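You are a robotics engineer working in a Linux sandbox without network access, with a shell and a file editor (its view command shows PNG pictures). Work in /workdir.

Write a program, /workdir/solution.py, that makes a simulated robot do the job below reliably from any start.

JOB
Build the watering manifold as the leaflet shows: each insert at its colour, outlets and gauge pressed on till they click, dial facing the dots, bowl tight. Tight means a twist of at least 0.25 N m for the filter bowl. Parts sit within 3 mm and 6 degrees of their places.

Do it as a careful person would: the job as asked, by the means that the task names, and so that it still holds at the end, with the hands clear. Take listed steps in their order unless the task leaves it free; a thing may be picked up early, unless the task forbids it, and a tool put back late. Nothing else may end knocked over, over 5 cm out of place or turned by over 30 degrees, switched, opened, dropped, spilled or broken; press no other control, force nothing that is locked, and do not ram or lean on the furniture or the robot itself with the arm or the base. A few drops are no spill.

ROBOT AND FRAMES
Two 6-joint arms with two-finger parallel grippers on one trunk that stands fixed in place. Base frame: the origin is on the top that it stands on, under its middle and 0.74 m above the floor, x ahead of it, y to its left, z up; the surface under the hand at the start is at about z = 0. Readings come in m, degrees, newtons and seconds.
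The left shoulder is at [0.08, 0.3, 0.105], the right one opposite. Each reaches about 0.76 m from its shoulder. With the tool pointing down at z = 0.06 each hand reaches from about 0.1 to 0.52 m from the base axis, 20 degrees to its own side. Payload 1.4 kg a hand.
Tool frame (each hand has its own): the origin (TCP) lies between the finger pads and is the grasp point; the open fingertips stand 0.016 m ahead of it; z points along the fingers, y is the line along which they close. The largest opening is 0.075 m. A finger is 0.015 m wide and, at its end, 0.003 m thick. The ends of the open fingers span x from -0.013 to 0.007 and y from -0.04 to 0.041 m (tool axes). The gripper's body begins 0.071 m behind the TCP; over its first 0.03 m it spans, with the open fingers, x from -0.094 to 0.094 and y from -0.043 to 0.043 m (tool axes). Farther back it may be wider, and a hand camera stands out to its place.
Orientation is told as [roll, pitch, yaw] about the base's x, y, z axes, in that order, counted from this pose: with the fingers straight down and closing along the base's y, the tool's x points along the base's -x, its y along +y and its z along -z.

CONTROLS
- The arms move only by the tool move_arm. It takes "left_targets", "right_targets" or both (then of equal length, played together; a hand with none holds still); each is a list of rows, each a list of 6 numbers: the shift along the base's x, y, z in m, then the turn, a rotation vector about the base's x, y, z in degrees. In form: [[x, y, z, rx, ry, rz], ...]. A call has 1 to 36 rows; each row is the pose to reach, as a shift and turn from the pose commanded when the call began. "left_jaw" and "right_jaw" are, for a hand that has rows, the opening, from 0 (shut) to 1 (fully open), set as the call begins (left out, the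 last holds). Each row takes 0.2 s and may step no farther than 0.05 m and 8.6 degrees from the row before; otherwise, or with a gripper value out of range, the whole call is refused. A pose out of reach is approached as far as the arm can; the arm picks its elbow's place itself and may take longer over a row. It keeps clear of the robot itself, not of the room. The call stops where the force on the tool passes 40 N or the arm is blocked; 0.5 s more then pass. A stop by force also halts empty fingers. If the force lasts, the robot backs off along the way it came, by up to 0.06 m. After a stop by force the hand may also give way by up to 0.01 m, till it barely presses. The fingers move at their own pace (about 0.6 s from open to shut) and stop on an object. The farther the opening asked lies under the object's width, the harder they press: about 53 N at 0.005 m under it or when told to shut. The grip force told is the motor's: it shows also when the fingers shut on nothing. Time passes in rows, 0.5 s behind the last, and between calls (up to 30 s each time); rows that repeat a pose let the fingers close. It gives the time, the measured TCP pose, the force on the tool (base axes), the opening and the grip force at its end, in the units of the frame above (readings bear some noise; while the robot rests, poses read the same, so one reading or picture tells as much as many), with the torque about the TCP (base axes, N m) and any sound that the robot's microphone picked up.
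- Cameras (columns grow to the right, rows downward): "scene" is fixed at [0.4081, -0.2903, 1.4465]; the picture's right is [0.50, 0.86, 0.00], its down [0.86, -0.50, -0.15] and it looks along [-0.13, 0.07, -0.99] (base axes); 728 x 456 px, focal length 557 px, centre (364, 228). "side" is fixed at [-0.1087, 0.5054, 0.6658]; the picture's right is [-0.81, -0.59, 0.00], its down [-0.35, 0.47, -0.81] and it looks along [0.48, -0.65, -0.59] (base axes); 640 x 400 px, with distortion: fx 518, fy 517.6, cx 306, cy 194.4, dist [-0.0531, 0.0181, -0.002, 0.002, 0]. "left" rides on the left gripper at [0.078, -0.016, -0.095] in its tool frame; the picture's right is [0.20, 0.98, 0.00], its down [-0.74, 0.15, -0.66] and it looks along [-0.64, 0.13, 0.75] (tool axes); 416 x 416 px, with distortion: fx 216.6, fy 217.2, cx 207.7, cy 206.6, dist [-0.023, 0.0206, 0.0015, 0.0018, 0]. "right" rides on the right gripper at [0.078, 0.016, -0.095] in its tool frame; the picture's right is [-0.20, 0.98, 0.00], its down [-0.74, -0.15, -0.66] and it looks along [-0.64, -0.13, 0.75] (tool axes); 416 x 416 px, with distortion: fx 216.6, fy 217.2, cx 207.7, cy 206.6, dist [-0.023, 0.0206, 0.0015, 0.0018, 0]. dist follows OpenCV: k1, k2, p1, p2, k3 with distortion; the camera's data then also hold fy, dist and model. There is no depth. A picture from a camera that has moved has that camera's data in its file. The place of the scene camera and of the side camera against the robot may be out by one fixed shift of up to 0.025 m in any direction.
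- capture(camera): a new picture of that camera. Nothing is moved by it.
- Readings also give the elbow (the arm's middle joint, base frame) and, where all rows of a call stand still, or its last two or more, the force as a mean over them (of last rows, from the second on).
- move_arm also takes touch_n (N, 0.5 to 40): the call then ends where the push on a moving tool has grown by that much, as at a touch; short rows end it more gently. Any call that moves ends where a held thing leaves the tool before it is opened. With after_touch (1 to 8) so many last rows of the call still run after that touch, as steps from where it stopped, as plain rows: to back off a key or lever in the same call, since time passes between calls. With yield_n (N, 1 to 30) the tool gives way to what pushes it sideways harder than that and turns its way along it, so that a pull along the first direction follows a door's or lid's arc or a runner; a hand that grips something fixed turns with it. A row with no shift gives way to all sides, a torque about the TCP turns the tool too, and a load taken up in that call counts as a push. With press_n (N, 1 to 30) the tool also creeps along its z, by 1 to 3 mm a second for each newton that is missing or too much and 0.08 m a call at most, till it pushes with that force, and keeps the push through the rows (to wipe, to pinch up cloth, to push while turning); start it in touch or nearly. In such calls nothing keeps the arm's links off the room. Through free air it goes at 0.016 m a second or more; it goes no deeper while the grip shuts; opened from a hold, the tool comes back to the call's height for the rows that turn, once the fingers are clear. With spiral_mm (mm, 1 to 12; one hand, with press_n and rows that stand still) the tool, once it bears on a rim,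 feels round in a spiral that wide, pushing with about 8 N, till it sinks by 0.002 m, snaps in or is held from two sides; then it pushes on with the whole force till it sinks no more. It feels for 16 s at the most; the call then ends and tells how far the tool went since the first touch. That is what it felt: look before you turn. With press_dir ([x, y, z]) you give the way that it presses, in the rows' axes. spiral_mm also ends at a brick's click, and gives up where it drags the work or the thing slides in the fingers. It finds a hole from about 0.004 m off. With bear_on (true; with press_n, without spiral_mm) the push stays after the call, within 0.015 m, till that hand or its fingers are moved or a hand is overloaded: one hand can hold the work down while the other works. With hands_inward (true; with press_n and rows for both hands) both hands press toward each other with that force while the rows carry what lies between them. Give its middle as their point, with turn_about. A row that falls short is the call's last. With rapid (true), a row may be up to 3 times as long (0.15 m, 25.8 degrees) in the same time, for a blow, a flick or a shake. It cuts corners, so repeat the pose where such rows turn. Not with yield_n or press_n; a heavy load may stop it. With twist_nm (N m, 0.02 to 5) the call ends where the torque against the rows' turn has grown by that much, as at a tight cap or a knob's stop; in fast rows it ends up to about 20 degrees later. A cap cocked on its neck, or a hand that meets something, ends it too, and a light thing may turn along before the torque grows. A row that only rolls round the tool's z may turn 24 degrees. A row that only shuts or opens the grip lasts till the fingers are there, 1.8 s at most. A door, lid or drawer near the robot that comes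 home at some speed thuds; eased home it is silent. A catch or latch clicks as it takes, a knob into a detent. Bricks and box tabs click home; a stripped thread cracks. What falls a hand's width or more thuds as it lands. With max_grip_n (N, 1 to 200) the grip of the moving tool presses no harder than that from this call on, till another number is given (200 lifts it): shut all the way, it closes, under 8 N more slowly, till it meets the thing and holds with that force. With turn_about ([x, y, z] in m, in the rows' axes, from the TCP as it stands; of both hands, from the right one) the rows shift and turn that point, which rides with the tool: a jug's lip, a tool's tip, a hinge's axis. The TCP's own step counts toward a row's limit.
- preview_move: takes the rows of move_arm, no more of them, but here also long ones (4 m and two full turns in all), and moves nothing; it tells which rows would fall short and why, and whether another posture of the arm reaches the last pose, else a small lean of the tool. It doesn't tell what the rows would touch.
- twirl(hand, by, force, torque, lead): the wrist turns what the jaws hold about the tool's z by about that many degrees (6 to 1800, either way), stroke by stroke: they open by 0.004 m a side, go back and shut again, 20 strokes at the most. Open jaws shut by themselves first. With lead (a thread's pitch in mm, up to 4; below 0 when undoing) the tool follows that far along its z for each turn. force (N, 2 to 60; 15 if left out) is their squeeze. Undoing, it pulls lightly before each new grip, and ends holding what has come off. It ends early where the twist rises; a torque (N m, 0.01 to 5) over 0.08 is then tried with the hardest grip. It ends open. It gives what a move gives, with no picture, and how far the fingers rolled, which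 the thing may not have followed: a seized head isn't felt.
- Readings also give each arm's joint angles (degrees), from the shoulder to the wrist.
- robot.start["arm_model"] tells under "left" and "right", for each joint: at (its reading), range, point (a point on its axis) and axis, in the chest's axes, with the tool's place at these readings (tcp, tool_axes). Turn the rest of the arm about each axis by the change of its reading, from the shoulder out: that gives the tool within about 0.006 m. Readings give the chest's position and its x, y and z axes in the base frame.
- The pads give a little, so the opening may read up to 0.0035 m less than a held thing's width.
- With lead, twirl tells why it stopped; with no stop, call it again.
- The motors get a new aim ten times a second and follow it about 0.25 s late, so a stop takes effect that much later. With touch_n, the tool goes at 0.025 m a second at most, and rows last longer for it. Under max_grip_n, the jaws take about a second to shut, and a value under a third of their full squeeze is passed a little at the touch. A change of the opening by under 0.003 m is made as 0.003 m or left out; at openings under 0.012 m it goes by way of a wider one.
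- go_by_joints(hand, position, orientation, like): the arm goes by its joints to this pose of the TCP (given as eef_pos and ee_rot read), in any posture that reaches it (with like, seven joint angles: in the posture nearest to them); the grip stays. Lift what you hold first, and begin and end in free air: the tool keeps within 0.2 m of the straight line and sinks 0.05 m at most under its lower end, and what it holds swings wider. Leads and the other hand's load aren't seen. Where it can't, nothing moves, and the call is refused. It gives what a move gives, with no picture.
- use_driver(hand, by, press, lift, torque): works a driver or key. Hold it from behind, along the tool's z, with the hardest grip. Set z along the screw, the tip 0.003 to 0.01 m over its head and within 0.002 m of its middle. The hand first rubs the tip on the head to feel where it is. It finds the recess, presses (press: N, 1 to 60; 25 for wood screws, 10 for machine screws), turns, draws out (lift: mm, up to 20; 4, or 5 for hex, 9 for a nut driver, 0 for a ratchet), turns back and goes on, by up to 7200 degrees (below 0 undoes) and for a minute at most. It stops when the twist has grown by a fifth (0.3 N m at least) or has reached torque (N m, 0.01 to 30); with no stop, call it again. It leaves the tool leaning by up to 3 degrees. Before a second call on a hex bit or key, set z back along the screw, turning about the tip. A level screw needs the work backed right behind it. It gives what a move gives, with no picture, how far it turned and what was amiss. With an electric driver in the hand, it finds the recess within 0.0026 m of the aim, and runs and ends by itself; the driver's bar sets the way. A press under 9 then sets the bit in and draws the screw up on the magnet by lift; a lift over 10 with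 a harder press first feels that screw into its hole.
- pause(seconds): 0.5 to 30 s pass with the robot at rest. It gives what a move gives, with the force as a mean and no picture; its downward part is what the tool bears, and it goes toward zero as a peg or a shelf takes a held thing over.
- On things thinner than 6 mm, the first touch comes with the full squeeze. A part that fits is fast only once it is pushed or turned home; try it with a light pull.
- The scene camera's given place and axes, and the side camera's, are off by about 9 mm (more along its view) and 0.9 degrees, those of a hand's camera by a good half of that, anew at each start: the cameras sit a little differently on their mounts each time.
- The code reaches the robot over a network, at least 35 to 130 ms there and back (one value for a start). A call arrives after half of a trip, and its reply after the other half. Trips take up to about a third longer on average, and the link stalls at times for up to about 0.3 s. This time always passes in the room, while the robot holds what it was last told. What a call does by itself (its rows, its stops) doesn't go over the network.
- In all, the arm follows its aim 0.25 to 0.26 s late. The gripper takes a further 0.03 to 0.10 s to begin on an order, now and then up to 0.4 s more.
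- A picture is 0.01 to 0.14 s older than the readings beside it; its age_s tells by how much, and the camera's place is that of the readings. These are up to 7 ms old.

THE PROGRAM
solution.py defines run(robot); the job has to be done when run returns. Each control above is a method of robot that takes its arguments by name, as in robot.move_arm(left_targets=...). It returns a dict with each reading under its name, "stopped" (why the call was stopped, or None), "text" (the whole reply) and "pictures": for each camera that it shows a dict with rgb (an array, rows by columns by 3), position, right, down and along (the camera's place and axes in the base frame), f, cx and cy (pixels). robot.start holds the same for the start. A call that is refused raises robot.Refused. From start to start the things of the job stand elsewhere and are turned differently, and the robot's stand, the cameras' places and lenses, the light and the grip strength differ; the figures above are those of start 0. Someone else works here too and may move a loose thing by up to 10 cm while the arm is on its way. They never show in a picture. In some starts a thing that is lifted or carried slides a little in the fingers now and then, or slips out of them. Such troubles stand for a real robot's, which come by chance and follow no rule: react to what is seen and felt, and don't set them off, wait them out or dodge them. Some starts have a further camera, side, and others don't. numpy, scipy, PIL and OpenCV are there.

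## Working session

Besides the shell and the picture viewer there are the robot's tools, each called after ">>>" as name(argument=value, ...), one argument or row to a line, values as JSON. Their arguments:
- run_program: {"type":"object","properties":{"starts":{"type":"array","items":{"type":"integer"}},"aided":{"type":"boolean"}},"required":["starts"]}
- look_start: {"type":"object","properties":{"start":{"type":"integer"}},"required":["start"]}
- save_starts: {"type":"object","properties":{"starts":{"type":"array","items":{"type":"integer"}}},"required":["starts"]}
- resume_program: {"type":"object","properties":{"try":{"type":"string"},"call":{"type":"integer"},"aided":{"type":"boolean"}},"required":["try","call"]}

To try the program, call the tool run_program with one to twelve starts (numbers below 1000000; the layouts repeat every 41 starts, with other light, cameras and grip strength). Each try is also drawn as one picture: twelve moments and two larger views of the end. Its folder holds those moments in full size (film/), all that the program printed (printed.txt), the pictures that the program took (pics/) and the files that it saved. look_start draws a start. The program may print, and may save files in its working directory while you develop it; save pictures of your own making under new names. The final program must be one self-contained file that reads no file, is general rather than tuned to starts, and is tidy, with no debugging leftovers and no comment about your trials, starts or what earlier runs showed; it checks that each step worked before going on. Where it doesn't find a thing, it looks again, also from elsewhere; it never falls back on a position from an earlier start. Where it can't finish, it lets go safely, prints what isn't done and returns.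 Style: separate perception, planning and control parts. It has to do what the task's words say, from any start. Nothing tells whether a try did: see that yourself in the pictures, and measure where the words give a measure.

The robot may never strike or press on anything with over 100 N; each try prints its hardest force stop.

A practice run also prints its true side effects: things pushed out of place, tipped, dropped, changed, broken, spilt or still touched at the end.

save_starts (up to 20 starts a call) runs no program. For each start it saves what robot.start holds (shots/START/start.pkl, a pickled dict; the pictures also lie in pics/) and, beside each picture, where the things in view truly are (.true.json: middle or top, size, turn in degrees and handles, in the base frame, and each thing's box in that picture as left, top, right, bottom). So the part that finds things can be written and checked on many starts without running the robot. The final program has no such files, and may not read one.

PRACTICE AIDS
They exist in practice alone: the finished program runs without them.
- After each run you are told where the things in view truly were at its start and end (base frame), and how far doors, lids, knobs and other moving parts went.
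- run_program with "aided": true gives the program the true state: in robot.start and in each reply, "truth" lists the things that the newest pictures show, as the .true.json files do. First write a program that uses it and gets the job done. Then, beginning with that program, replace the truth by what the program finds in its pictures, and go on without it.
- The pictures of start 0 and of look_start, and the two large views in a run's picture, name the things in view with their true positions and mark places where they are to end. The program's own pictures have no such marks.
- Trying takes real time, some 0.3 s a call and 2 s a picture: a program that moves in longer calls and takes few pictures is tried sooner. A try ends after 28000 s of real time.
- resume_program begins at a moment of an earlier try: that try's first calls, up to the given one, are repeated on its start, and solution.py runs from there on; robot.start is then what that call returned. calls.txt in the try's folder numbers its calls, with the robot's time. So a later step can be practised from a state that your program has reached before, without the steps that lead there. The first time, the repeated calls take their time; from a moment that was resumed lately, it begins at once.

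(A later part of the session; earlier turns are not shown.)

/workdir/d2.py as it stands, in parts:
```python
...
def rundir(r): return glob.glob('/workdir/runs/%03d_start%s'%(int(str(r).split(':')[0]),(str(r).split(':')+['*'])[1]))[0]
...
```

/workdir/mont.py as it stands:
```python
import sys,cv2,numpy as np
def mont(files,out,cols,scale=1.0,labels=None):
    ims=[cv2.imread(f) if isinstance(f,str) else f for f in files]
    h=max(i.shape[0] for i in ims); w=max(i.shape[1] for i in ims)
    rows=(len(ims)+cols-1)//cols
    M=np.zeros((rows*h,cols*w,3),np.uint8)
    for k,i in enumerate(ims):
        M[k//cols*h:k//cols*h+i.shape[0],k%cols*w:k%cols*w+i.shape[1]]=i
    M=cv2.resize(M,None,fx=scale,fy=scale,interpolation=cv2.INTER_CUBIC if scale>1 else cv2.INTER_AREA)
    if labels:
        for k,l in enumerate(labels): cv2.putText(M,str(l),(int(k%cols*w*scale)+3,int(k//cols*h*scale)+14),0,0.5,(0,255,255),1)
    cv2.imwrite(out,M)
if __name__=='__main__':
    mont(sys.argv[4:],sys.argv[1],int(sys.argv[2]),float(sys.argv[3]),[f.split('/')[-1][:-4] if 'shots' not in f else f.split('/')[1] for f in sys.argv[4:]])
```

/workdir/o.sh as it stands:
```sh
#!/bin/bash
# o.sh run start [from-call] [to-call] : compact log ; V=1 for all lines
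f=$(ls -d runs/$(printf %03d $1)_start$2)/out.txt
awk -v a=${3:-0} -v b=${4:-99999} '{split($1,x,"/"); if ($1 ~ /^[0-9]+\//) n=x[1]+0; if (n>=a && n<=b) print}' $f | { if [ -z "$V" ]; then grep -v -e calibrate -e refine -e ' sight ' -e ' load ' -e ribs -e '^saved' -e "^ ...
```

```bash
cd /workdir && V=1 sh o.sh 40 431 877 990 | grep -v "refine\|agreement"; ls runs/040_start431/*.jpg | tail -75 | sed 's/.*\///' | tr '\n' ' '; cat m3.py; cat t28.py
```

```text
877/1291s sight (84 0.933 [-0.8 0.3 0.1 -0.4 0.2 -0.2])
877/1291s verify filter bowl [-0.2 0.6 -1.6 0.2 0.8 -0.8] 151 0.893 ((screen [342 -55 77.] 0 -84) (ring [342 -55 45.] 0 -90) (bowl [342 -55 87.] 0 -63))
saved filter_bowl 877
877/1291s ===== gauge
883/1304s dial 0.695 0.044434533
883/1304s dial 0.69 0.03821071
883/1304s dial 0.696 0.044467714
883/1304s fetch [393.2 -30 33.3] 0.0383 14.2 ((r -12 0) (r -24 0)) [8.4 0 54.] 27
887/1316s pregrasp [0 0 0 0 0 0.] 0 0
gauge: it isn't where it was seen
887/1316s SETBACK it isn't where it was seen 
891/1327s dial 0.512 0.035064995
891/1327s dial 0.509 0.030783126
891/1327s dial 0.8 0.031497996
891/1327s dial 0.512 0.035030894
891/1327s dial 0.512 0.035030894
891/1327s fetch [392.3 -30.4 33.4] 10.3 11.5 ((r -12 0) (r -24 0)) [8.4 0 54.] 33
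895/1333s pregrasp [0 0 0 0 0 0.] 0 0
902/1340s reached [0 0.] [1 -0.4 0.2 -0.3 0.2 0.] [2.7 1.1 0.3]
903/1341s gripped 19.1
907/1345s load [0.4 -0.1 0.2 -0.2 -0.2 -0.4] 27 0.675 19.1
907/1345s deliver 8.18 ((r -11 0) (r -24 0))
911/1352s load [0.8 0.3 0.2 1.9 -0.2 1.] 64 0.66 19.1
911/1352s sight (189 0.887 [-0.5 1 -1.1 0.3 -0.4 0.4])
914/1354s load [0.7 0.3 0.5 1.7 -0.2 1.] 62 0.639 19.1
914/1354s sight (187 0.895 [0.8 -0.6 0 0.2 -0.1 -0.])
918/1357s load [0.8 0.3 0.5 1.8 -0.3 1.] 62 0.639 19.1
918/1357s sight (188 0.883 [-0.6 0.4 -0.5 0.2 -0.1 0.1])
919/1358s aligned [0.4 -0.2 0.3 -0.4 0.2 -0.2]
921/1360s feel 1.5 [1.2 -2 13.7] [-0.2 -0.4 6.7]
923/1364s feel 2.5 [0.9 -2.2 13.7] [-1.3 -0.3 5.1]
925/1368s feel 3.5 [0.5 -2.6 13.6] [-1.6 -1.9 4.6]
927/1371s lowered [0.3 -2.5 13.7] [1.1 0.2 8.7]
930/1373s load [0.5 0.2 0.4 1.9 -1.1 1.3] 68 0.739 19.1
930/1373s sight (190 0.913 [-0.4 0.6 0.2 -0.3 0 0.1])
930/1373s fastened [0.7 -1.8 14.]
gauge: it doesn't go in
930/1373s SETBACK it doesn't go in 
934/1377s load [0.9 -0.2 -0.1 2.4 1.1 -1.1] 59 0.527 19.1
934/1377s deliver 8.22 ((r -13 0) (r -24 0))
937/1380s load [0.3 0.3 0.4 1.6 -2.8 1.] 63 0.656 19.1
937/1380s sight (183 0.851 [0.6 0 -1.1 0.1 -0.3 0.2])
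939/1382s load [0.2 0.3 0.4 1.6 -3 1.] 62 0.653 19.1
939/1382s sight (182 0.843 [0.1 0 -0.2 0.1 -0.2 -0.])
943/1385s load [0.8 0.3 0.1 1.9 -0.2 1.2] 69 0.704 19.1
943/1385s sight (179 0.877 [-0.2 0.6 -0.3 0.3 0 0.1])
947/1388s aligned [0.1 -0.3 -1.2 -0.3 0.7 -0.1]
949/1390s feel 1.5 [-0.6 -1.8 14.] [1.4 0.4 6.8]
951/1394s feel 2.5 [-0.4 -1.6 14.] [0.4 0.4 7.]
953/1398s feel 3.5 [-0.9 -2 13.8] [-1.7 -0.8 5.8]
955/1401s lowered [-0.8 -1.9 13.8] [0.5 -0.8 9.2]
958/1403s load [0.4 0.3 0.6 1.5 -1 1.3] 71 0.74 19.1
958/1403s sight (176 0.846 [-0.7 0.6 -0.2 -0.1 0.1 0.1])
958/1403s fastened [-1.2 -0.8 14.2]
gauge: it doesn't go in
958/1403s SETBACK it doesn't go in 
962/1407s load [0.6 -0.1 0 2.3 0.2 -1.3] 62 0.554 19.1
962/1407s deliver 8.2 ((r -12 0) (r -24 0))
965/1410s load [0.7 0.3 0.4 1.6 -0.4 1.1] 61 0.642 19.1
965/1410s sight (178 0.832 [0.7 0 -1.2 0.3 -0.3 0.2])
967/1412s load [0.7 0.3 0.4 1.6 -0.4 1.1] 64 0.667 19.1
967/1412s sight (182 0.847 [0 0 0 0.1 -0.2 0.1])
974/1417s load [0.8 0.3 0.3 1.7 -0.3 1.3] 68 0.701 19.1
974/1417s sight (191 0.893 [-0.5 0.3 -0.1 0 0 -0.])
976/1419s aligned [0.5 0.4 -0.5 0 0 0.]
978/1421s feel 1.5 [-1.3 0.4 14.] [1 1 5.5]
980/1425s feel 2.5 [-1.6 0 13.9] [0.1 0.9 6.3]
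982/1428s feel 3.5 [-1.8 0 14.] [-0.4 0.7 6.1]
984/1432s lowered [-2.4 -0.4 13.9] [0.1 0.1 7.7]
987/1434s load [0.8 0.3 0.6 1.5 0.6 1.4] 69 0.719 19.1
987/1434s sight (192 0.893 [-0.7 1.1 -0.1 0 0.2 0.3])
987/1434s fastened [-1.2 0 14.2]
gauge: it doesn't go in
987/1434s SETBACK it doesn't go in 
p131_inspect_gauge.jpg p132_inspect_gauge.jpg p133_pregrasp.jpg p134_inspect_gauge.jpg p135_pregrasp.jpg p136_load.jpg p137_load.jpg p138_load.jpg p139_load.jpg p140_load.jpg p141_load.jpg p142_load.jpg p143_load.jpg p144_load.jpg p145_load.jpg p146_load.jpg p147_load.jpg p148_load.jpg p149_load.jpg p150_load.jpg p151_load.jpg p152_load.jpg p153_inspect_gauge.jpg p154_inspect_gauge.jpg p155_pregrasp.jpg p156_load.jpg p157_load.jpg p158_load.jpg p159_load.jpg p160_load.jpg p161_load.jpg p162_load.jpg p163_load.jpg p164_load.jpg p165_load.jpg p166_load.jpg p167_load.jpg p168_load.jpg p169_load.jpg p170_load.jpg p171_pregrasp.jpg p172_load.jpg p173_load.jpg p174_verify.jpg p175_verify.jpg p176_pregrasp.jpg p177_load.jpg p178_load.jpg p179_load.jpg p180_load.jpg p181_load.jpg p182_load.jpg p183_load.jpg p184_load.jpg p185_load.jpg p186_load.jpg p187_load.jpg p188_load.jpg p189_load.jpg p190_load.jpg p191_load.jpg p192_load.jpg p193_load.jpg p194_inspect_gauge.jpg p195_inspect_gauge.jpg p196_pregrasp.jpg p197_load.jpg p198_load.jpg p199_load.jpg p200_load.jpg p201_load.jpg p202_pregrasp.jpg p203_load.jpg p204_load.jpg p205_verify.jpg # m3.py run:start/k[f] ... : mixed shots
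import sys
from d2 import *
ims=[];names=[];n=len(sys.argv)-1;cols=min(n,4);px=390 if n>2 else 640
for a in sys.argv[1:]:
    r,k=a.split('/');v,th=loadshot(r,k.rstrip('f'));im=drawn(v,th,px/v.size[1]) if k[-1]=='f' else zoom(v,th,px)
    ims.append(im[:,(im.shape[1]-px)//2:][:,:px] if n>2 else im);names.append(a+' '+v.name[5:])
mont(ims,'v/a.png',cols,1,names)
# t28.py RUN name from to : truth of a thing at each capture
from d2 import *
import sys
np.set_printoptions(precision=0,suppress=True,linewidth=200)
L=pickle.load(open(rundir(sys.argv[1])+'/calls.pkl','rb'));name=sys.argv[2];a,b=map(int,sys.argv[3:5]);last=None;out=[]
for n,(nm,kw,r) in enumerate(L,1):
    for th in r.get('truth') or []:
        c=np.r_[np.array(th['centre'])*1000,th['tilt']]
        if name in th['name'] and a<=n<=b and (nm=='capture' or len(sys.argv)>5) and (last is None or length(c-last)>0.5):
            out.append('%d%s'%(n,c));last=c
print(' '.join(out))
```

```bash
cd /workdir && ./py m3.py 40:431/132f 40:431/133f 40:431/134f 40:431/136 40:431/139 40:431/140 40:431/145 40:431/150 40:431/153f 40:431/154f 40:431/160 40:431/181; ./py - <<'E'
from d2 import *
L=pickle.load(open(rundir('40:431')+'/calls.pkl','rb'))
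for n,(nm,kw,r) in enumerate(L,1):
    for th in r.get('truth') or []:
        if 'gauge' in th['name'] and n>=880 and nm=='capture' and n<1260:
            print(n,np.array(th['centre'])*1000,th['tilt'],th['yaw'],end=' | ')
print([th for th in L[882][2]['truth'] if 'gauge' in th['name']])
E
```

```text
880 [393. -32.  34.] 0 -133.0 | 883 [393. -32.  34.] 0 -133.0 | 887 [393. -32.  34.] 0 -133.0 | 891 [393. -32.  34.] 0 -133.0 | 895 [393. -32.  34.] 0 -133.0 | 907 [396. -32.  62.] 4 -135.0 | 911 [ 341. -119.   94.] 9 -170.0 | 914 [ 340. -121.   95.] 10 -169.0 | 918 [ 342. -121.   94.] 10 -169.0 | 930 [ 341. -122.   91.] 10 -169.0 | 934 [ 340. -123.  182.] 10 -168.0 | 937 [ 343. -121.   98.] 10 -171.0 | 939 [ 343. -121.   98.] 10 -171.0 | 943 [ 340. -121.   93.] 7 -169.0 | 958 [ 343. -120.   91.] 10 -169.0 | 962 [ 340. -121.  181.] 9 -169.0 | 965 [ 343. -120.   97.] 9 -171.0 | 967 [ 343. -120.   96.] 9 -171.0 | 974 [ 343. -121.   92.] 10 -169.0 | 987 [ 344. -120.   91.] 10 -169.0 | 991 [ 345. -119.  182.] 10 -169.0 | 995 [ 329. -543.   48.] 36 30.0 | 1006 [ 330. -551.   17.] 67 34.0 | 1009 [ 330. -551.   17.] 67 34.0 | 1014 [ 330. -551.   17.] 67 34.0 | 1021 [ 330. -551.   38.] 67 23.0 | 1024 [ 340. -120.   97.] 2 -169.0 | 1027 [ 334. -121.   94.] 9 -169.0 | 1033 [ 336. -122.   92.] 7 -169.0 | 1048 [ 347. -117.   92.] 9 -169.0 | 1052 [ 345. -119.  172.] 8 -168.0 | 1055 [ 341. -121.   93.] 1 -169.0 | 1058 [ 336. -121.   93.] 1 -169.0 | 1064 [ 337. -120.   93.] 2 -169.0 | 1079 [ 342. -120.   89.] 1 -167.0 | 1083 [ 342. -125.  171.] 1 -167.0 | 1087 [ 341. -121.   96.] 1 -169.0 | 1089 [ 341. -121.   96.] 1 -169.0 | 1096 [ 340. -122.   91.] 2 -169.0 | 1111 [ 342. -121.   80.] 3 -168.0 | 1117 [ 342. -120.   80.] 0 -170.0 | 1125 [ 342. -119.   81.] 2 -173.0 | 1128 [ 342. -120.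   80.] 1 91.0 | 1137 [ 342. -120.   79.] 0 91.0 | 1140 [ 342. -120.   79.] 0 91.0 | 1143 [ 342. -120.   79.] 0 91.0 | 1148 [ 342. -120.   79.] 0 91.0 | 1159 [369. -97. 165.] 11 91.0 | 1162 [ 346. -121.   94.] 3 10.0 | 1165 [ 342. -121.   93.] 3 10.0 | 1172 [ 344. -120.   89.] 4 10.0 | 1187 [ 344. -120.   82.] 5 11.0 | 1191 [ 346. -119.  169.] 3 11.0 | 1195 [ 346. -120.   94.] 3 10.0 | 1198 [ 342. -120.   93.] 2 10.0 | 1201 [ 344. -121.   89.] 3 10.0 | 1211 [ 343. -121.   80.] 3 11.0 | 1215 [ 344. -122.  169.] 2 11.0 | 1218 [ 346. -121.   94.] 3 10.0 | 1220 [ 346. -121.   94.] 3 10.0 | 1227 [ 344. -121.   90.] 2 10.0 | 1237 [ 344. -120.   81.] 4 11.0 | 1241 [ 342. -122.  170.] 4 11.0 | 1244 [ 331. -543.   37.] 59 -149.0 | 1254 [ 335. -543.   17.] 67 -150.0 | 1257 [ 335. -543.   17.] 67 -150.0 | [{'name': 'pressure gauge', 'centre': [0.393, -0.032, 0.034], 'size': [0.044, 0.02, 0.067], 'yaw': -133.0, 'tilt': 0, 'foot_top_z': [0.0, 0.067]}]
```

View /workdir/v/a.png

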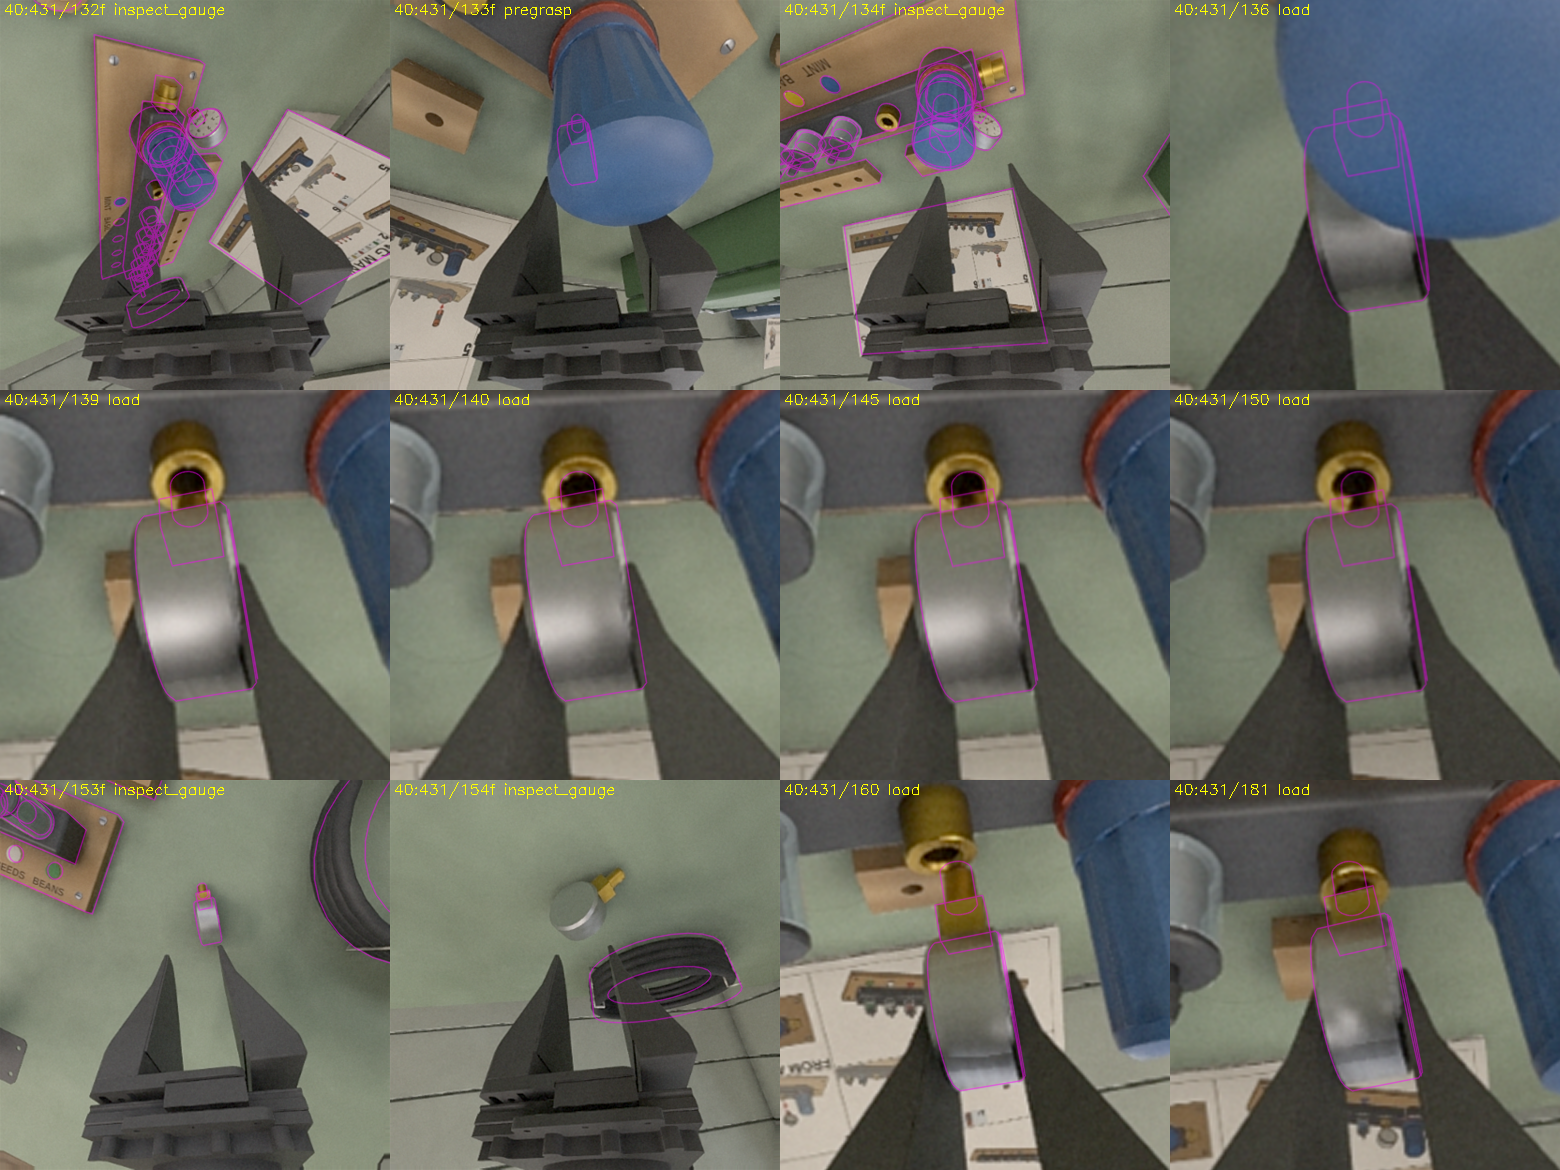

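```bash
cd /workdir && cat t23.py; for r in 34 35 40; do ./py t23.py $r gauge | cut -c1-170; done
```

```text
import re,glob,sys
run=sys.argv[1];want=sys.argv[2]
for f in sorted(glob.glob('runs/%03d_*/out.txt'%int(run))):
    seat=None;row=None
    for l in open(f,errors='ignore'):
        l=re.sub(' +',' ',l.strip()).replace('[ ','[')
        w=l.split(' ')
        if len(w)<2: continue
        if w[1]=='=====': seat=' '.join(w[2:])
        if seat and want in seat:
            if w[1]=='deliver': ch=l[l.index('(('):]
            if w[1]=='load': load=' '.join(w[-3:-1])
            if w[1]=='aligned': al=l[l.index('['):l.index(']')].split()[:2]
            if w[1]=='lowered':
                if row: print(row)
                row='%s %s %s al%s ld(%s) low%s'%(f.split('start')[1].split('/')[0],w[0].split('/')[0],ch,' '.join(al),load,l[l.index('['):l.index(']')+1])
            if w[1]=='fastened' and row: row+=' fast'+l[l.index('['):]
            if w[1]=='SETBACK' and row: row+=' MISS'
            if 'snap' in l and row: row+=' snap'
    if row: print(row)
246 995 ((r -55 0)) al[0.3 -0.5 ld(134 0.451) low[0.4 1.5 3.2] snap
247 818 ((r -59 0) (r 0 0)) al[0.4 0.1 ld(156 0.54) low[-0.9 -0.9 2.7] fast[2.4 -1.6 2.8] snap
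248 831 ((r -63 0) (r -24 0)) al[1.1 0. ld(38.6 0.663) low[-0.9 0.4 3. ] fast[0.5 0.7 3.9] snap
249 903 ((r -64 0) (r -24 0)) al[-0.2 -0.2 ld(57.6 0.841) low[-1.1 -0.4 1.2] fast[1.2 -0.6 1.7] snap
251 909 ((r -12 0) (r -24 0)) al[0.5 0.4 ld(55.7 0.658) low[-1.7 3.3 15.2] fast[-2. 3.3 15.4] MISS
251 932 ((r -12 0) (r -24 0)) al[-0.1 -0.2 ld(55.3 0.665) low[1.5 0.3 6.2] fast[2.4 0.9 6.4]
251 977 ((r -24 0)) al[-0.6 -0.3 ld(164 0.742) low[-0.5 1. 1.7] snap
253 871 ((r -64 0) (r -24 0)) al[0.3 0.4 ld(45.2 0.658) low[-2.1 0.6 1.2] fast[-3. 0.8 1.3] snap
271 938 ((r -62 0) (r -24 0)) al[-0.1 0.3 ld(41 0.807) low[-2.1 0.3 2.7] fast[-1.1 0.9 3.6] snap
272 854 ((r -23 0)) al[-0.2 -0.8 ld(41 0.325) low[4. -0.6 7.9] snap
282 969 ((r -63 0) (r -24 0)) al[0.1 -0. ld(29.1 0.521) low[-2.3 0.2 2.1] fast[-1.4 0.1 2.6] snap
286 836 ((r -65 0) (r -24 0)) al[-0.1 -0.4 ld(70.4 0.782) low[-1.8 0.5 1.4] fast[-1.8 1.2 3.1] snap
295 871 ((r 0 0)) al[-0.9 -0.3 ld(56 0.737) low[-1.2 0. 4.1] snap
300 1050 ((r -59 0)) al[-2.2 -2.1 ld(115 0.434) low[0. 1.6 2.4] snap
301 1276 ((l -62 0) (r -12 0)) al[-0.2 0. ld(63.1 0.645) low[-0.1 0.1 4. ] fast[-0.2 -1. 3.8] snap
303 886 ((r -63 0) (r -24 0)) al[-0.1 0.5 ld(32.7 0.571) low[-2.2 0.9 3.2] fast[0.2 0.9 2.3] snap
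306 894 ((r -62 0) (r -24 0)) al[-0.6 -0.1 ld(42.1 0.708) low[-1.2 1.2 3.4] fast[-0.2 1.1 3.4]
306 931 ((r -25 0)) al[-0.4 0.3 ld(81 0.623) low[-0.8 -0.8 2.1] snap
309 869 ((r -63 0) (r -24 0)) al[-0.3 -0.7 ld(58 0.763) low[-2. 0.5 2.9] fast[0.1 1.2 3.7] snap
310 1017 ((r -60 0)) al[-0.7 -0.3 ld(119 0.451) low[1.9 1.9 2.5] snap
318 808 ((r -58 0) (r -24 0)) al[0.1 -0.4 ld(36.1 0.66) low[-3.1 0.1 1.7] fast[-1.7 0.5 2.2] snap
319 853 ((r -57 0) (r -24 0)) al[0.4 -0.4 ld(35.9 0.648) low[-3.7 -0.1 2.1] fast[2.2 1. 3.5] snap
324 871 ((r -65 0) (r -24 0)) al[-0.4 0.1 ld(37 0.679) low[-0.9 0.7 2.8] fast[-1.3 0.9 2. ] snap
326 929 ((r -62 0) (r -24 0)) al[-1. 1. ld(36.8 0.657) low[-0.4 1.2 2.2] fast[1.3 1.1 3.4] snap
414 923 ((r -65 0) (r -24 0)) al[-0.4 -0.2 ld(43.4 0.759) low[-0.7 0.8 3.2] fast[1.8 0.7 3.6] snap
416 886 ((r -61 0) (r -24 0)) al[0.9 0.1 ld(49.4 0.605) low[-2.5 0.4 10.8] fast[-2.9 1.4 12.1] MISS
416 915 ((r -57 0) (r 0 0)) al[0.8 0.2 ld(52.3 0.643) low[-3.2 -0.4 1.9] fast[-3.8 2.9 4.5] MISS
416 971 ((r -58 0) (r -24 0)) al[1.1 0.6 ld(35.3 0.709) low[-3.5 -0.1 2.1] fast[-3.3 0.2 2.8] snap
422 938 ((r -62 0) (r -24 0)) al[-0.6 -0.1 ld(39.6 0.627) low[0. 1.1 3.2] fast[3.2 1. 3.9] snap
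423 952 ((r -58 0)) al[0.1 -0.3 ld(117 0.45) low[1.1 1.8 2. ] snap
424 1187 ((l -62 0) (r -12 0)) al[-0. -0.1 ld(64.4 0.79) low[-0.5 -1.5 2.4] fast[-0.7 0.1 2.9] snap
425 891 ((r -61 0) (r -24 0)) al[0.1 -0.5 ld(36.4 0.647) low[-0.2 0.4 3.2] fast[1. 0.5 3.5] snap
426 947 ((r -62 0) (r -24 0)) al[-0.1 -0.2 ld(47.6 0.791) low[-0.8 1.8 2.2] fast[-2.3 2.3 2.6] snap
427 900 ((r -60 0) (r -24 0)) al[-0.2 0.3 ld(41.7 0.697) low[-1.3 0.4 2.5] fast[0.6 -0.1 3.1]
427 940 ((r -24 0)) al[0.1 -0.4 ld(63 0.508) low[-1. -1.1 13.2] fast[0.5 -0.5 13.1] MISS
427 970 ((r -24 0)) al[-0.2 -0.2 ld(61 0.469) low[-0.6 -0.5 2. ] snap
428 821 ((r -62 0) (r -24 0)) al[-0. -0.5 ld(38.5 0.62) low[-2.5 0.1 1.6] fast[-0.6 0.2 2.8] snap
429 854 ((r -62 0) (r -24 0)) al[0.1 0.4 ld(47.2 0.75) low[-1.8 0.9 1.6] fast[-1.2 1.2 5.2] snap
430 938 ((r 0 0) (r -24 0)) al[-1.1 -0.4 ld(126 0.681) low[-2.6 -1.1 11.1] fast[-1.4 -1.1 12.4] MISS
430 969 ((r 0 0) (r -24 0)) al[-1.1 -0.1 ld(130 0.707) low[-0. 0.9 -0.5] fast[-0.4 0.9 -0.3] snap
431 927 ((r -11 0) (r -24 0)) al[0.4 -0.2 ld(62 0.639) low[0.3 -2.5 13.7] fast[0.7 -1.8 14. ] MISS
431 955 ((r -13 0) (r -24 0)) al[0.1 -0.3 ld(69 0.704) low[-0.8 -1.9 13.8] fast[-1.2 -0.8 14.2] MISS
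431 984 ((r -12 0) (r -24 0)) al[0.5 0.4 ld(68 0.701) low[-2.4 -0.4 13.9] fast[-1.2 -0. 14.2] MISS
431 1045 ((r -34 0) (r 0 0)) al[-0.3 -0.9 ld(60 0.536) low[-3.4 5.9 13.6] fast[-4.1 6.7 14.2] MISS
431 1076 ((r -36 0) (r 0 0)) al[0. -0.2 ld(64.1 0.567) low[1.5 -0.5 12.3] fast[0.9 -0.3 12.8] MISS
431 1108 ((r -34 0) (r 0 0)) al[0.8 -0.5 ld(52.2 0.473) low[0.8 -0.2 2.6] fast[0. -1.6 3.7] snap
431 1184 ((r -27 0) (r 0 0)) al[-0.2 -0.1 ld(52.7 0.49) low[1.1 -3.1 7.1] fast[1.7 -4. 8.9] MISS
431 1208 ((r -23 0) (r 0 0)) al[-1.4 -1.5 ld(48.4 0.46) low[2. -5.3 7.3] fast[2.4 -5.9 8.3] MISS
431 1234 ((r -23 0) (r 0 0)) al[-0.9 -0.9 ld(52.4 0.494) low[0.6 -3.7 7.4] fast[2.2 -5.8 8.9] MISS
431 1287 ((r -34 0) (r 0 0)) al[-0.4 -0.3 ld(71 0.634) low[-0. -1.2 3.2] fast[0.6 -0.9 3.9] snap
```

```bash
cd /workdir && grep -n "^def fit_shape" -B75 -A62 src/c_perception.py | cut -d- -f2- | cut -c1-135; grep -n "^def view_of_load" -A22 src/c_perception.py
```

```text
    found = []
    for piece in (p for p in pieces if p.material in (*MATERIALS, "hollow", "mirror")):
        world = place(pose, piece.points)
        pixels = view.project(world)
        loop = cv2.convexHull(pixels.astype(np.float32), returnPoints=False)[:, 0]
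        loop = np.r_[loop, loop[0]]
        run = np.r_[0, np.cumsum(length(np.diff(pixels[loop], axis=0)))]
        if not 6 < run[-1] < 3000:
            continue
        spots = np.arange(0.7, run[-1], max(2.0, run[-1] / 120))
        points = np.stack([np.interp(spots, run, world[loop, k]) for k in range(3)], 1)
        index = np.searchsorted(run, spots)
        normals = unit(pixels[loop[index]] - pixels[loop[index - 1]])[:, ::-1] * (1, -1)
        pixels = view.project(points)
        inner, outer = (names[drawing[tuple(np.clip(np.round(pixels + side * normals), 0, limit).astype(int).T[::-1])]]
                        for side in (-1.2, 2.0))
        keep = (inner == piece.material) & (outer != piece.material)
        keep &= sample(view.open, pixels + 2 * normals, 0) * sample(view.open, pixels - 2 * normals, 0) > 0.99
        material = piece.material
        if material == "hollow":
            material, normals = shape.pieces[0].material, -normals
        if keep.any():
            steps, lines = scan_lines(view, points[keep], normals[keep], reach + 0.5)
            colours = sample(view.rgb, lines)
            found.append(strongest(points[keep], normals[keep], steps, length(colours[:, 4:] - colours[:, :-4]),
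                                   reach, leaving(view, material, lines), 0.3 if material == "mirror" else 1.0))
    if not found:
        return Edges(np.zeros((0, 3)), np.zeros((0, 2)), *np.zeros((3, 0)))
    return Edges(*(np.concatenate([getattr(e, name) for e in found]) for name in Edges.__annotations__))


def spread(shifts, turns, axes=np.eye(4)):
    """Information matrix of a pose that is known within these deviations along the given axes."""
    both = np.kron(np.eye(2), axes[:3, :3])
    return both @ np.diag(1.0 / np.r_[np.broadcast_to(shifts, 3), np.broadcast_to(turns, 3)] ** 2) @ both.T


@dataclass
class Fit:
    pose: np.ndarray
    support: float
    share: float
    information: np.ndarray


def fit_pose(view, find_edges, pose, prior, pivot, reaches=(3, 2.5, 2, 2), expected=None, swell=1e-3):
    """Robust least squares on the edges that find_edges(view, pose, reach) gives.

    The prior is the information about the expected pose, at the pivot (in the thing's frame).
    All edges may seem swollen alike, by about swell pixels, so that size tells little of distance.
    The support is the number of edge points that lie on the model at the end; share is their share.
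    """
    expected = pose if expected is None else expected
    known = np.pad(prior, (0, 1))
    known[6, 6] = swell ** -2
    for reach in reaches:
        about = place(pose, pivot)
        edges = find_edges(view, pose, reach)
        local = (edges.points - view.eye) @ view.pose[:3, :3]
        scaled = edges.normals * view.focal / local[:, 2:]
        push = np.c_[scaled, -(scaled * local[:, :2]).sum(1) / local[:, 2]] @ view.pose[:3, :3].T
        rows = np.c_[push, np.cross(edges.points - about, push) * RAD, np.ones(len(push))]
        step, pull = np.zeros(7), np.r_[prior @ gap(pose, expected, pivot), 0]
        for width in (reach / 2, reach / 3, reach / 4, reach / 4):
            robust = edges.weights / (1 + ((edges.offsets - rows @ step) / width) ** 2) / EDGE_NOISE ** 2
            information = rows.T @ (rows * robust[:, None])
            step = np.linalg.solve(information + known, rows.T @ (robust * edges.offsets) + pull)
        pose = nudged(pose, step[:6], about)
    support = edges.dues @ ((np.abs(edges.offsets - rows @ step) < 0.8) & (edges.weights > 0.1))
    return Fit(pose, support, support / max(edges.dues.sum(), 1), information[:6, :6])


EDGE_NOISE = 0.8


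343:def fit_shape(view, shape, pose, prior, **options):
    return fit_pose(view, lambda seen, now, reach: shape_edges(seen, shape, now, reach),
                    pose, prior, shape.middle, swell=0.4, **options)


# ----- The board as the landmark for all cameras. -----

def board_marks():
    """Edge points with outward direction, colour change and the range of facing that shows them."""
    dots = ((50, 90, 170), (215, 175, 40), (200, 50, 50), (215, 205, 195), (60, 135, 60))
    wood, top, marks = np.array([190, 135, 85]), BOARD_HIGH[2], []

    def add(points, outward, contrast, facing=(-1, 1)):
        marks.append(np.c_[points, np.broadcast_to(outward, points.shape),
                           np.tile(np.r_[contrast, facing], (len(points), 1))])

    def add_circle(x, y, z, radius, count, *more):
        add(circle(radius, z, count, x, y), circle(1, 0, count), *more)

    for x, dot in zip(PORT_X, dots):
        add_circle(x, DOT_Y, top, DOT_RADIUS, 24, wood - dot)
        add_circle(x, 0, 54.47, 5.77, 16, (1, 1, 1))
    add_circle(GAUGE_X, 0, 56.65, 5.24, 16, (1, 1, 0))
    add_circle(GAUGE_X, 0, 56.65, 10.79, 24, (-1, -0.8, 0.5), (-1, 0))
    add_circle(HEAD_X, 0, 59.23, 13.3, 32, (1, 1, 1), (0, 1))
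    foot = circle(HEAD_RADIUS, top, 48, HEAD_X)
    foot = foot[np.abs(foot[:, 1]) > 23]
    add(foot, unit(foot - (HEAD_X, 0, top)), (1, 0.5, 0), (0.1, 1))
    (x0, y0, _), (x1, y1, _) = BOARD_LOW, BOARD_HIGH
    for a, b, outward in (((x0, y0), (x1, y0), (0, -1, 0)), ((x0, y1), (x1, y1), (0, 1, 0)),
                          ((x0, y0), (x0, y1), (-1, 0, 0)), ((x1, y0), (x1, y1), (1, 0, 0))):
        add(along([(*a, top), (*b, top)], 7)[0], outward, (-1, 1, 0.3), (-1, 0.02))
        add(along([(*a, 0), (*b, 0)], 14)[0], outward, (-1, 1, 0.3), (0.1, 1))
    for side in (-1, 1):
        add(along([(-185, side * BODY_HALF, top), (115, side * BODY_HALF, top)], 7)[0],
            (0, side, 0), (1, 0.5, 0), (0.1, 1))
    return np.vstack(marks)


BOARD_MARKS = board_marks()


def board_edges(view, pose, reach, mounted=()):
    """Finds the board's marks, but for those behind the manifold or a mounted part (points, in its frame)."""
    points, outward, contrast, facing = np.split(BOARD_MARKS, (3, 6, 9), axis=1)
    eye = place(inverse(pose), view.eye)
    sight = unit(eye - points)
    turned = (outward * sight).sum(1)
    shown = (turned > facing[:, 0]) & (turned < facing[:, 1])

    def crossing(z):
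        return (points + sight * ((z - points[:, 2]) / sight[:, 2])[:, None]).T[:2]

    for z in (18, 26, 34, BODY_TOP, PORT_TOP):
        x, y = crossing(z)
        behind = (np.abs(y) < (BODY_HALF + 1.5 if z <= BODY_TOP else 12)) & (x > -285) & (x < 122)
        behind |= np.hypot(x - HEAD_X, y) < (HEAD_RADIUS + 2 if z <= BODY_TOP else 20)
        shown &= ~behind | (points[:, 2] > 20) | (facing[:, 0] > 0) & (points[:, 2] > 5)
    for part in mounted:
        low, high = part.min(0), part.max(0)
        for z in np.arange(high[2], low[2], -6):
            x, y = crossing(z)
            shown &= (np.hypot(x - (low[0] + high[0]) / 2, y) > (high[0] - low[0]) / 2 + 2) | (points[:, 2] > z)
426:def view_of_load(view, tool, opening):
427-    """The view with no more of the gripper hidden than the finger that stands in front of a thin part."""
428-    view, aside = view.unmasked(), place(inverse(tool), view.eye)[1]
429-    if opening / 2 < abs(aside):
430-        hide_finger(view, tool, np.sign(aside), opening, 0)
431-    return view
432-
433-
434-def finger_marks(opening):
435-    """Edge points of both fingers in the tool frame, with tangent and outward direction."""
436-    marks = []
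437-    for sign in (-1, 1):
438-        z = FINGER_Z[1:-1]
439-        outer = np.c_[FINGER_FRONT + 0 * z, FINGER_THICK[1:-1], z]
440-        inner = np.c_[FINGER_BACK[1:7], pad_recess(z[:6]), z[:6]]
441-        tip = [(FINGER_FRONT, 0.6, FINGER_TIP), (FINGER_FRONT, 1.6, FINGER_TIP)]
442-        for line, outward, spacing in ((outer, (0, 1, 0), 2), (inner, (0, -1, 0), 3), (tip, (0, 0, 1), 0.25)):
443-            points, tangents = along((np.array(line) + (0, opening / 2, 0)) * (1, sign, 1), spacing)
444-            marks.append(np.c_[points, tangents, np.tile(np.multiply(outward, (1, sign, 1)), (len(points), 1))])
445-    return np.split(np.vstack(marks), 3, axis=1)
446-
447-
448-def find_camera_mount(pictures, nominal, opening):
```

```bash
cd /workdir && V=1 sh o.sh 40 431 1001 1190 | grep -v "agreement\|feel\|push\| sight "; ./py m3.py 40:431/155 40:431/156 40:431/157 40:431/158 40:431/159 40:431/161 40:431/162 40:431/164 40:431/176 40:431/177 40:431/178 40:431/186
```

```text
1001/1458s set down [2.7 0.8 3.4 0.1 -1.1 -0.1] [0.5 -1 -1.1]
1006/1464s refine gauge [326.6 -547.9 17.3] lean 67 67 False 58 0.644
1006/1464s refine gauge [315.5 -556.6 33.3] lean 0 0 False 32 0.457
1006/1464s dial -0.989 0.035511773
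1006/1464s refine gauge [329.9 -547 9.8] lean 90 90 False 20 0.177
1006/1464s refine gauge [328 -548 25.8] lean 47 47 False 25 0.309
1009/1470s dial -0.643 0.041176703
1009/1470s refine gauge [330 -563.3 9.8] lean 90 90 False 21.9 0.173
1009/1470s dial -0.645 0.0049411166
1009/1470s refine gauge [310 -562.5 17.3] lean 67 67 False 46 0.472
1009/1470s dial -0.65 0.044162344
1009/1470s refine gauge [329.2 -562.2 9.8] lean 90 90 False 22.2 0.174
1009/1470s dial -0.643 0.004975666
1009/1470s refine gauge [312.9 -564.4 17.3] lean 67 67 False 46 0.472
1009/1470s fetch [327.8 -546.4 17.3] 66.9 8.76 ((r -34 0) (r 0 0)) [24.2 0 47.3] 33
1014/1478s pregrasp [0.1 -0.7 -3.6 2.7 2.1 -0.3] 96 0.828
1017/1482s reached [0 0.] [0.2 0.3 -0.7 0.2 0.1 -0.1] [1 -2.3 -0.2]
1018/1483s gripped 19.1
1021/1485s load [0.6 0.3 -1.6 2.7 -0.1 1.] 91 0.784 19.1
1021/1485s deliver 8.63 ((r -34 0) (r 0 0))
1024/1494s load [-1.5 0.1 -2.1 1.7 8.9 0.5] 73.2 0.65 19.1
1027/1496s load [0.4 -0.2 1.2 0.1 -2.3 0.4] 72.9 0.674 19.1
1033/1500s load [2 -0.1 0 0.6 -1 0.7] 60 0.536 19.1
1037/1504s aligned [-0.3 -0.9 -0.4 -0.2 0.3 -0.1]
1045/1517s lowered [-3.4 5.9 13.6] [0.1 -0.3 4.4]
1048/1518s load [1.9 -0.2 0.1 0.5 -0.5 0.7] 61.6 0.634 19.1
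1048/1518s fastened [-4.1 6.7 14.2]
gauge: it doesn't go in
1048/1518s SETBACK it doesn't go in 
1052/1522s load [2.3 -0.5 -0.4 -1.1 -7.1 0.7] 72.5 0.63 19.1
1052/1522s deliver 8.73 ((r -36 0) (r 0 0))
1055/1526s load [0.8 0 -1 0.5 -1.4 0.6] 69.3 0.617 19.1
1058/1528s load [0.4 0.3 -1 1.9 -1.1 -1.4] 51.5 0.462 19.1
1064/1533s load [1.3 -0.1 -1.8 0.6 -0.6 1.5] 64.1 0.567 19.1
1068/1536s aligned [0 -0.2 0 -0.1 0.1 0.3]
1076/1549s lowered [1.5 -0.5 12.3] [-5.3 -0.2 10.7]
1079/1551s load [0.7 0.1 -0.9 1 -0.6 -0.2] 48.4 0.492 19.1
1079/1551s fastened [0.9 -0.3 12.8]
gauge: it doesn't go in
1079/1551s SETBACK it doesn't go in 
1083/1555s load [0.5 0.5 -0.2 0.7 -1.9 -1.2] 83 0.742 19.1
1083/1555s deliver 8.63 ((r -34 0) (r 0 0))
1087/1559s load [0.4 0.5 -1.1 2.4 -0.8 -0.6] 57 0.522 19.1
1089/1561s load [0.3 0.5 -1 2.3 -0.9 -1.] 53.9 0.492 19.1
1096/1566s load [0.2 0.4 -0.8 2.4 -1.1 -0.9] 52.2 0.473 19.1
1100/1570s aligned [0.8 -0.5 0.4 0 -0.1 -0.1]
1108/1582s lowered [0.8 -0.2 2.6] [-3.2 -1.5 8.6]
1111/1584s load [1 -0.1 -1.1 0.3 -0.7 1.3] 60.4 0.588 19.1
1111/1584s fastened [0 -1.6 3.7]
1113/1587s fetch [342 -117.8 78.3] 0 3.27 ((r 0 0)) [-1 0 55.] 33
1117/1592s pregrasp [-1.6 2.4 0 -0.5 0 -2.8] 59 0.663
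1122/1597s reached [0 0.] [0 -0.8 -1.6 -0.1 0.3 -0.] [-0.6 -0.6 -2.3]
1123/1598s gripped 19.1
1125/1599s load [-1.4 0.6 -1.3 1.8 0.3 1.3] 65 0.929 19.1
1125/1599s turn in -95.5 [-0.3 -0.3 4.2] [-0.2 -1.7 0.3]
1128/1604s load [-2.1 0.7 -1.3 1.4 0.6 1.] 45.8 0.92 19.1
1128/1604s turn in -0.61 [1 0.6 2.7] [2.2 1.4 1.2]
 # 1132 move_arm {'heard': 'snap'}
1140/1619s dial 0.749 0.0039144186
1140/1619s verify gauge [0 -0.1 2.2 0 -0.1 -178.7] 82 0.612 ((gauge [342 -120 79.] 0 91))
1143/1623s dial 0.615 0.004450434
1143/1623s verify gauge [0.1 0.1 1.5 -0.1 -0.2 -177.9] 82 0.631 ((gauge [342 -120 79.] 0 91))
1143/1623s fetch [342.3 -117.7 78.8] 0.126 8.35 ((r -24 0) (r 0 0)) [17.3 0 51.1] 33
1148/1630s pregrasp [-1.5 -6.7 3.8 0 -0.8 -2.2] 41.9 0.423
1151/1633s reached [0 0.] [-0.1 0.6 0.6 0 0 0.1] [-1.1 -0.4 0.3]
1152/1634s gripped 19.3
 # 1156 move_arm {'heard': 'pop'}
1159/1642s load [-0.2 0.9 2.6 -0.2 3.2 -0.6] 78.2 0.745 19.1
1159/1642s deliver 8.16 ((r -27 0) (r 0 0))
1162/1647s load [-0.2 0.7 2.8 0.3 3.3 -0.6] 72.2 0.693 19.1
1165/1649s load [-0.2 0.6 2.8 0.6 2.4 -0.7] 64 0.599 19.1
1172/1654s load [0.6 0.6 2 1.6 0.2 -0.2] 52.7 0.49 19.1
1175/1657s aligned [-0.2 -0.1 -0.5 0.3 -0.6 0.]
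1184/1671s lowered [1.1 -3.1 7.1] [-2.2 -1.5 5.9]
1187/1673s load [-0.1 0.3 1.3 2.6 2.1 -0.8] 60.2 0.669 19.1
1187/1673s fastened [1.7 -4 8.9]
gauge: it doesn't go in
1187/1673s SETBACK it doesn't go in 
```

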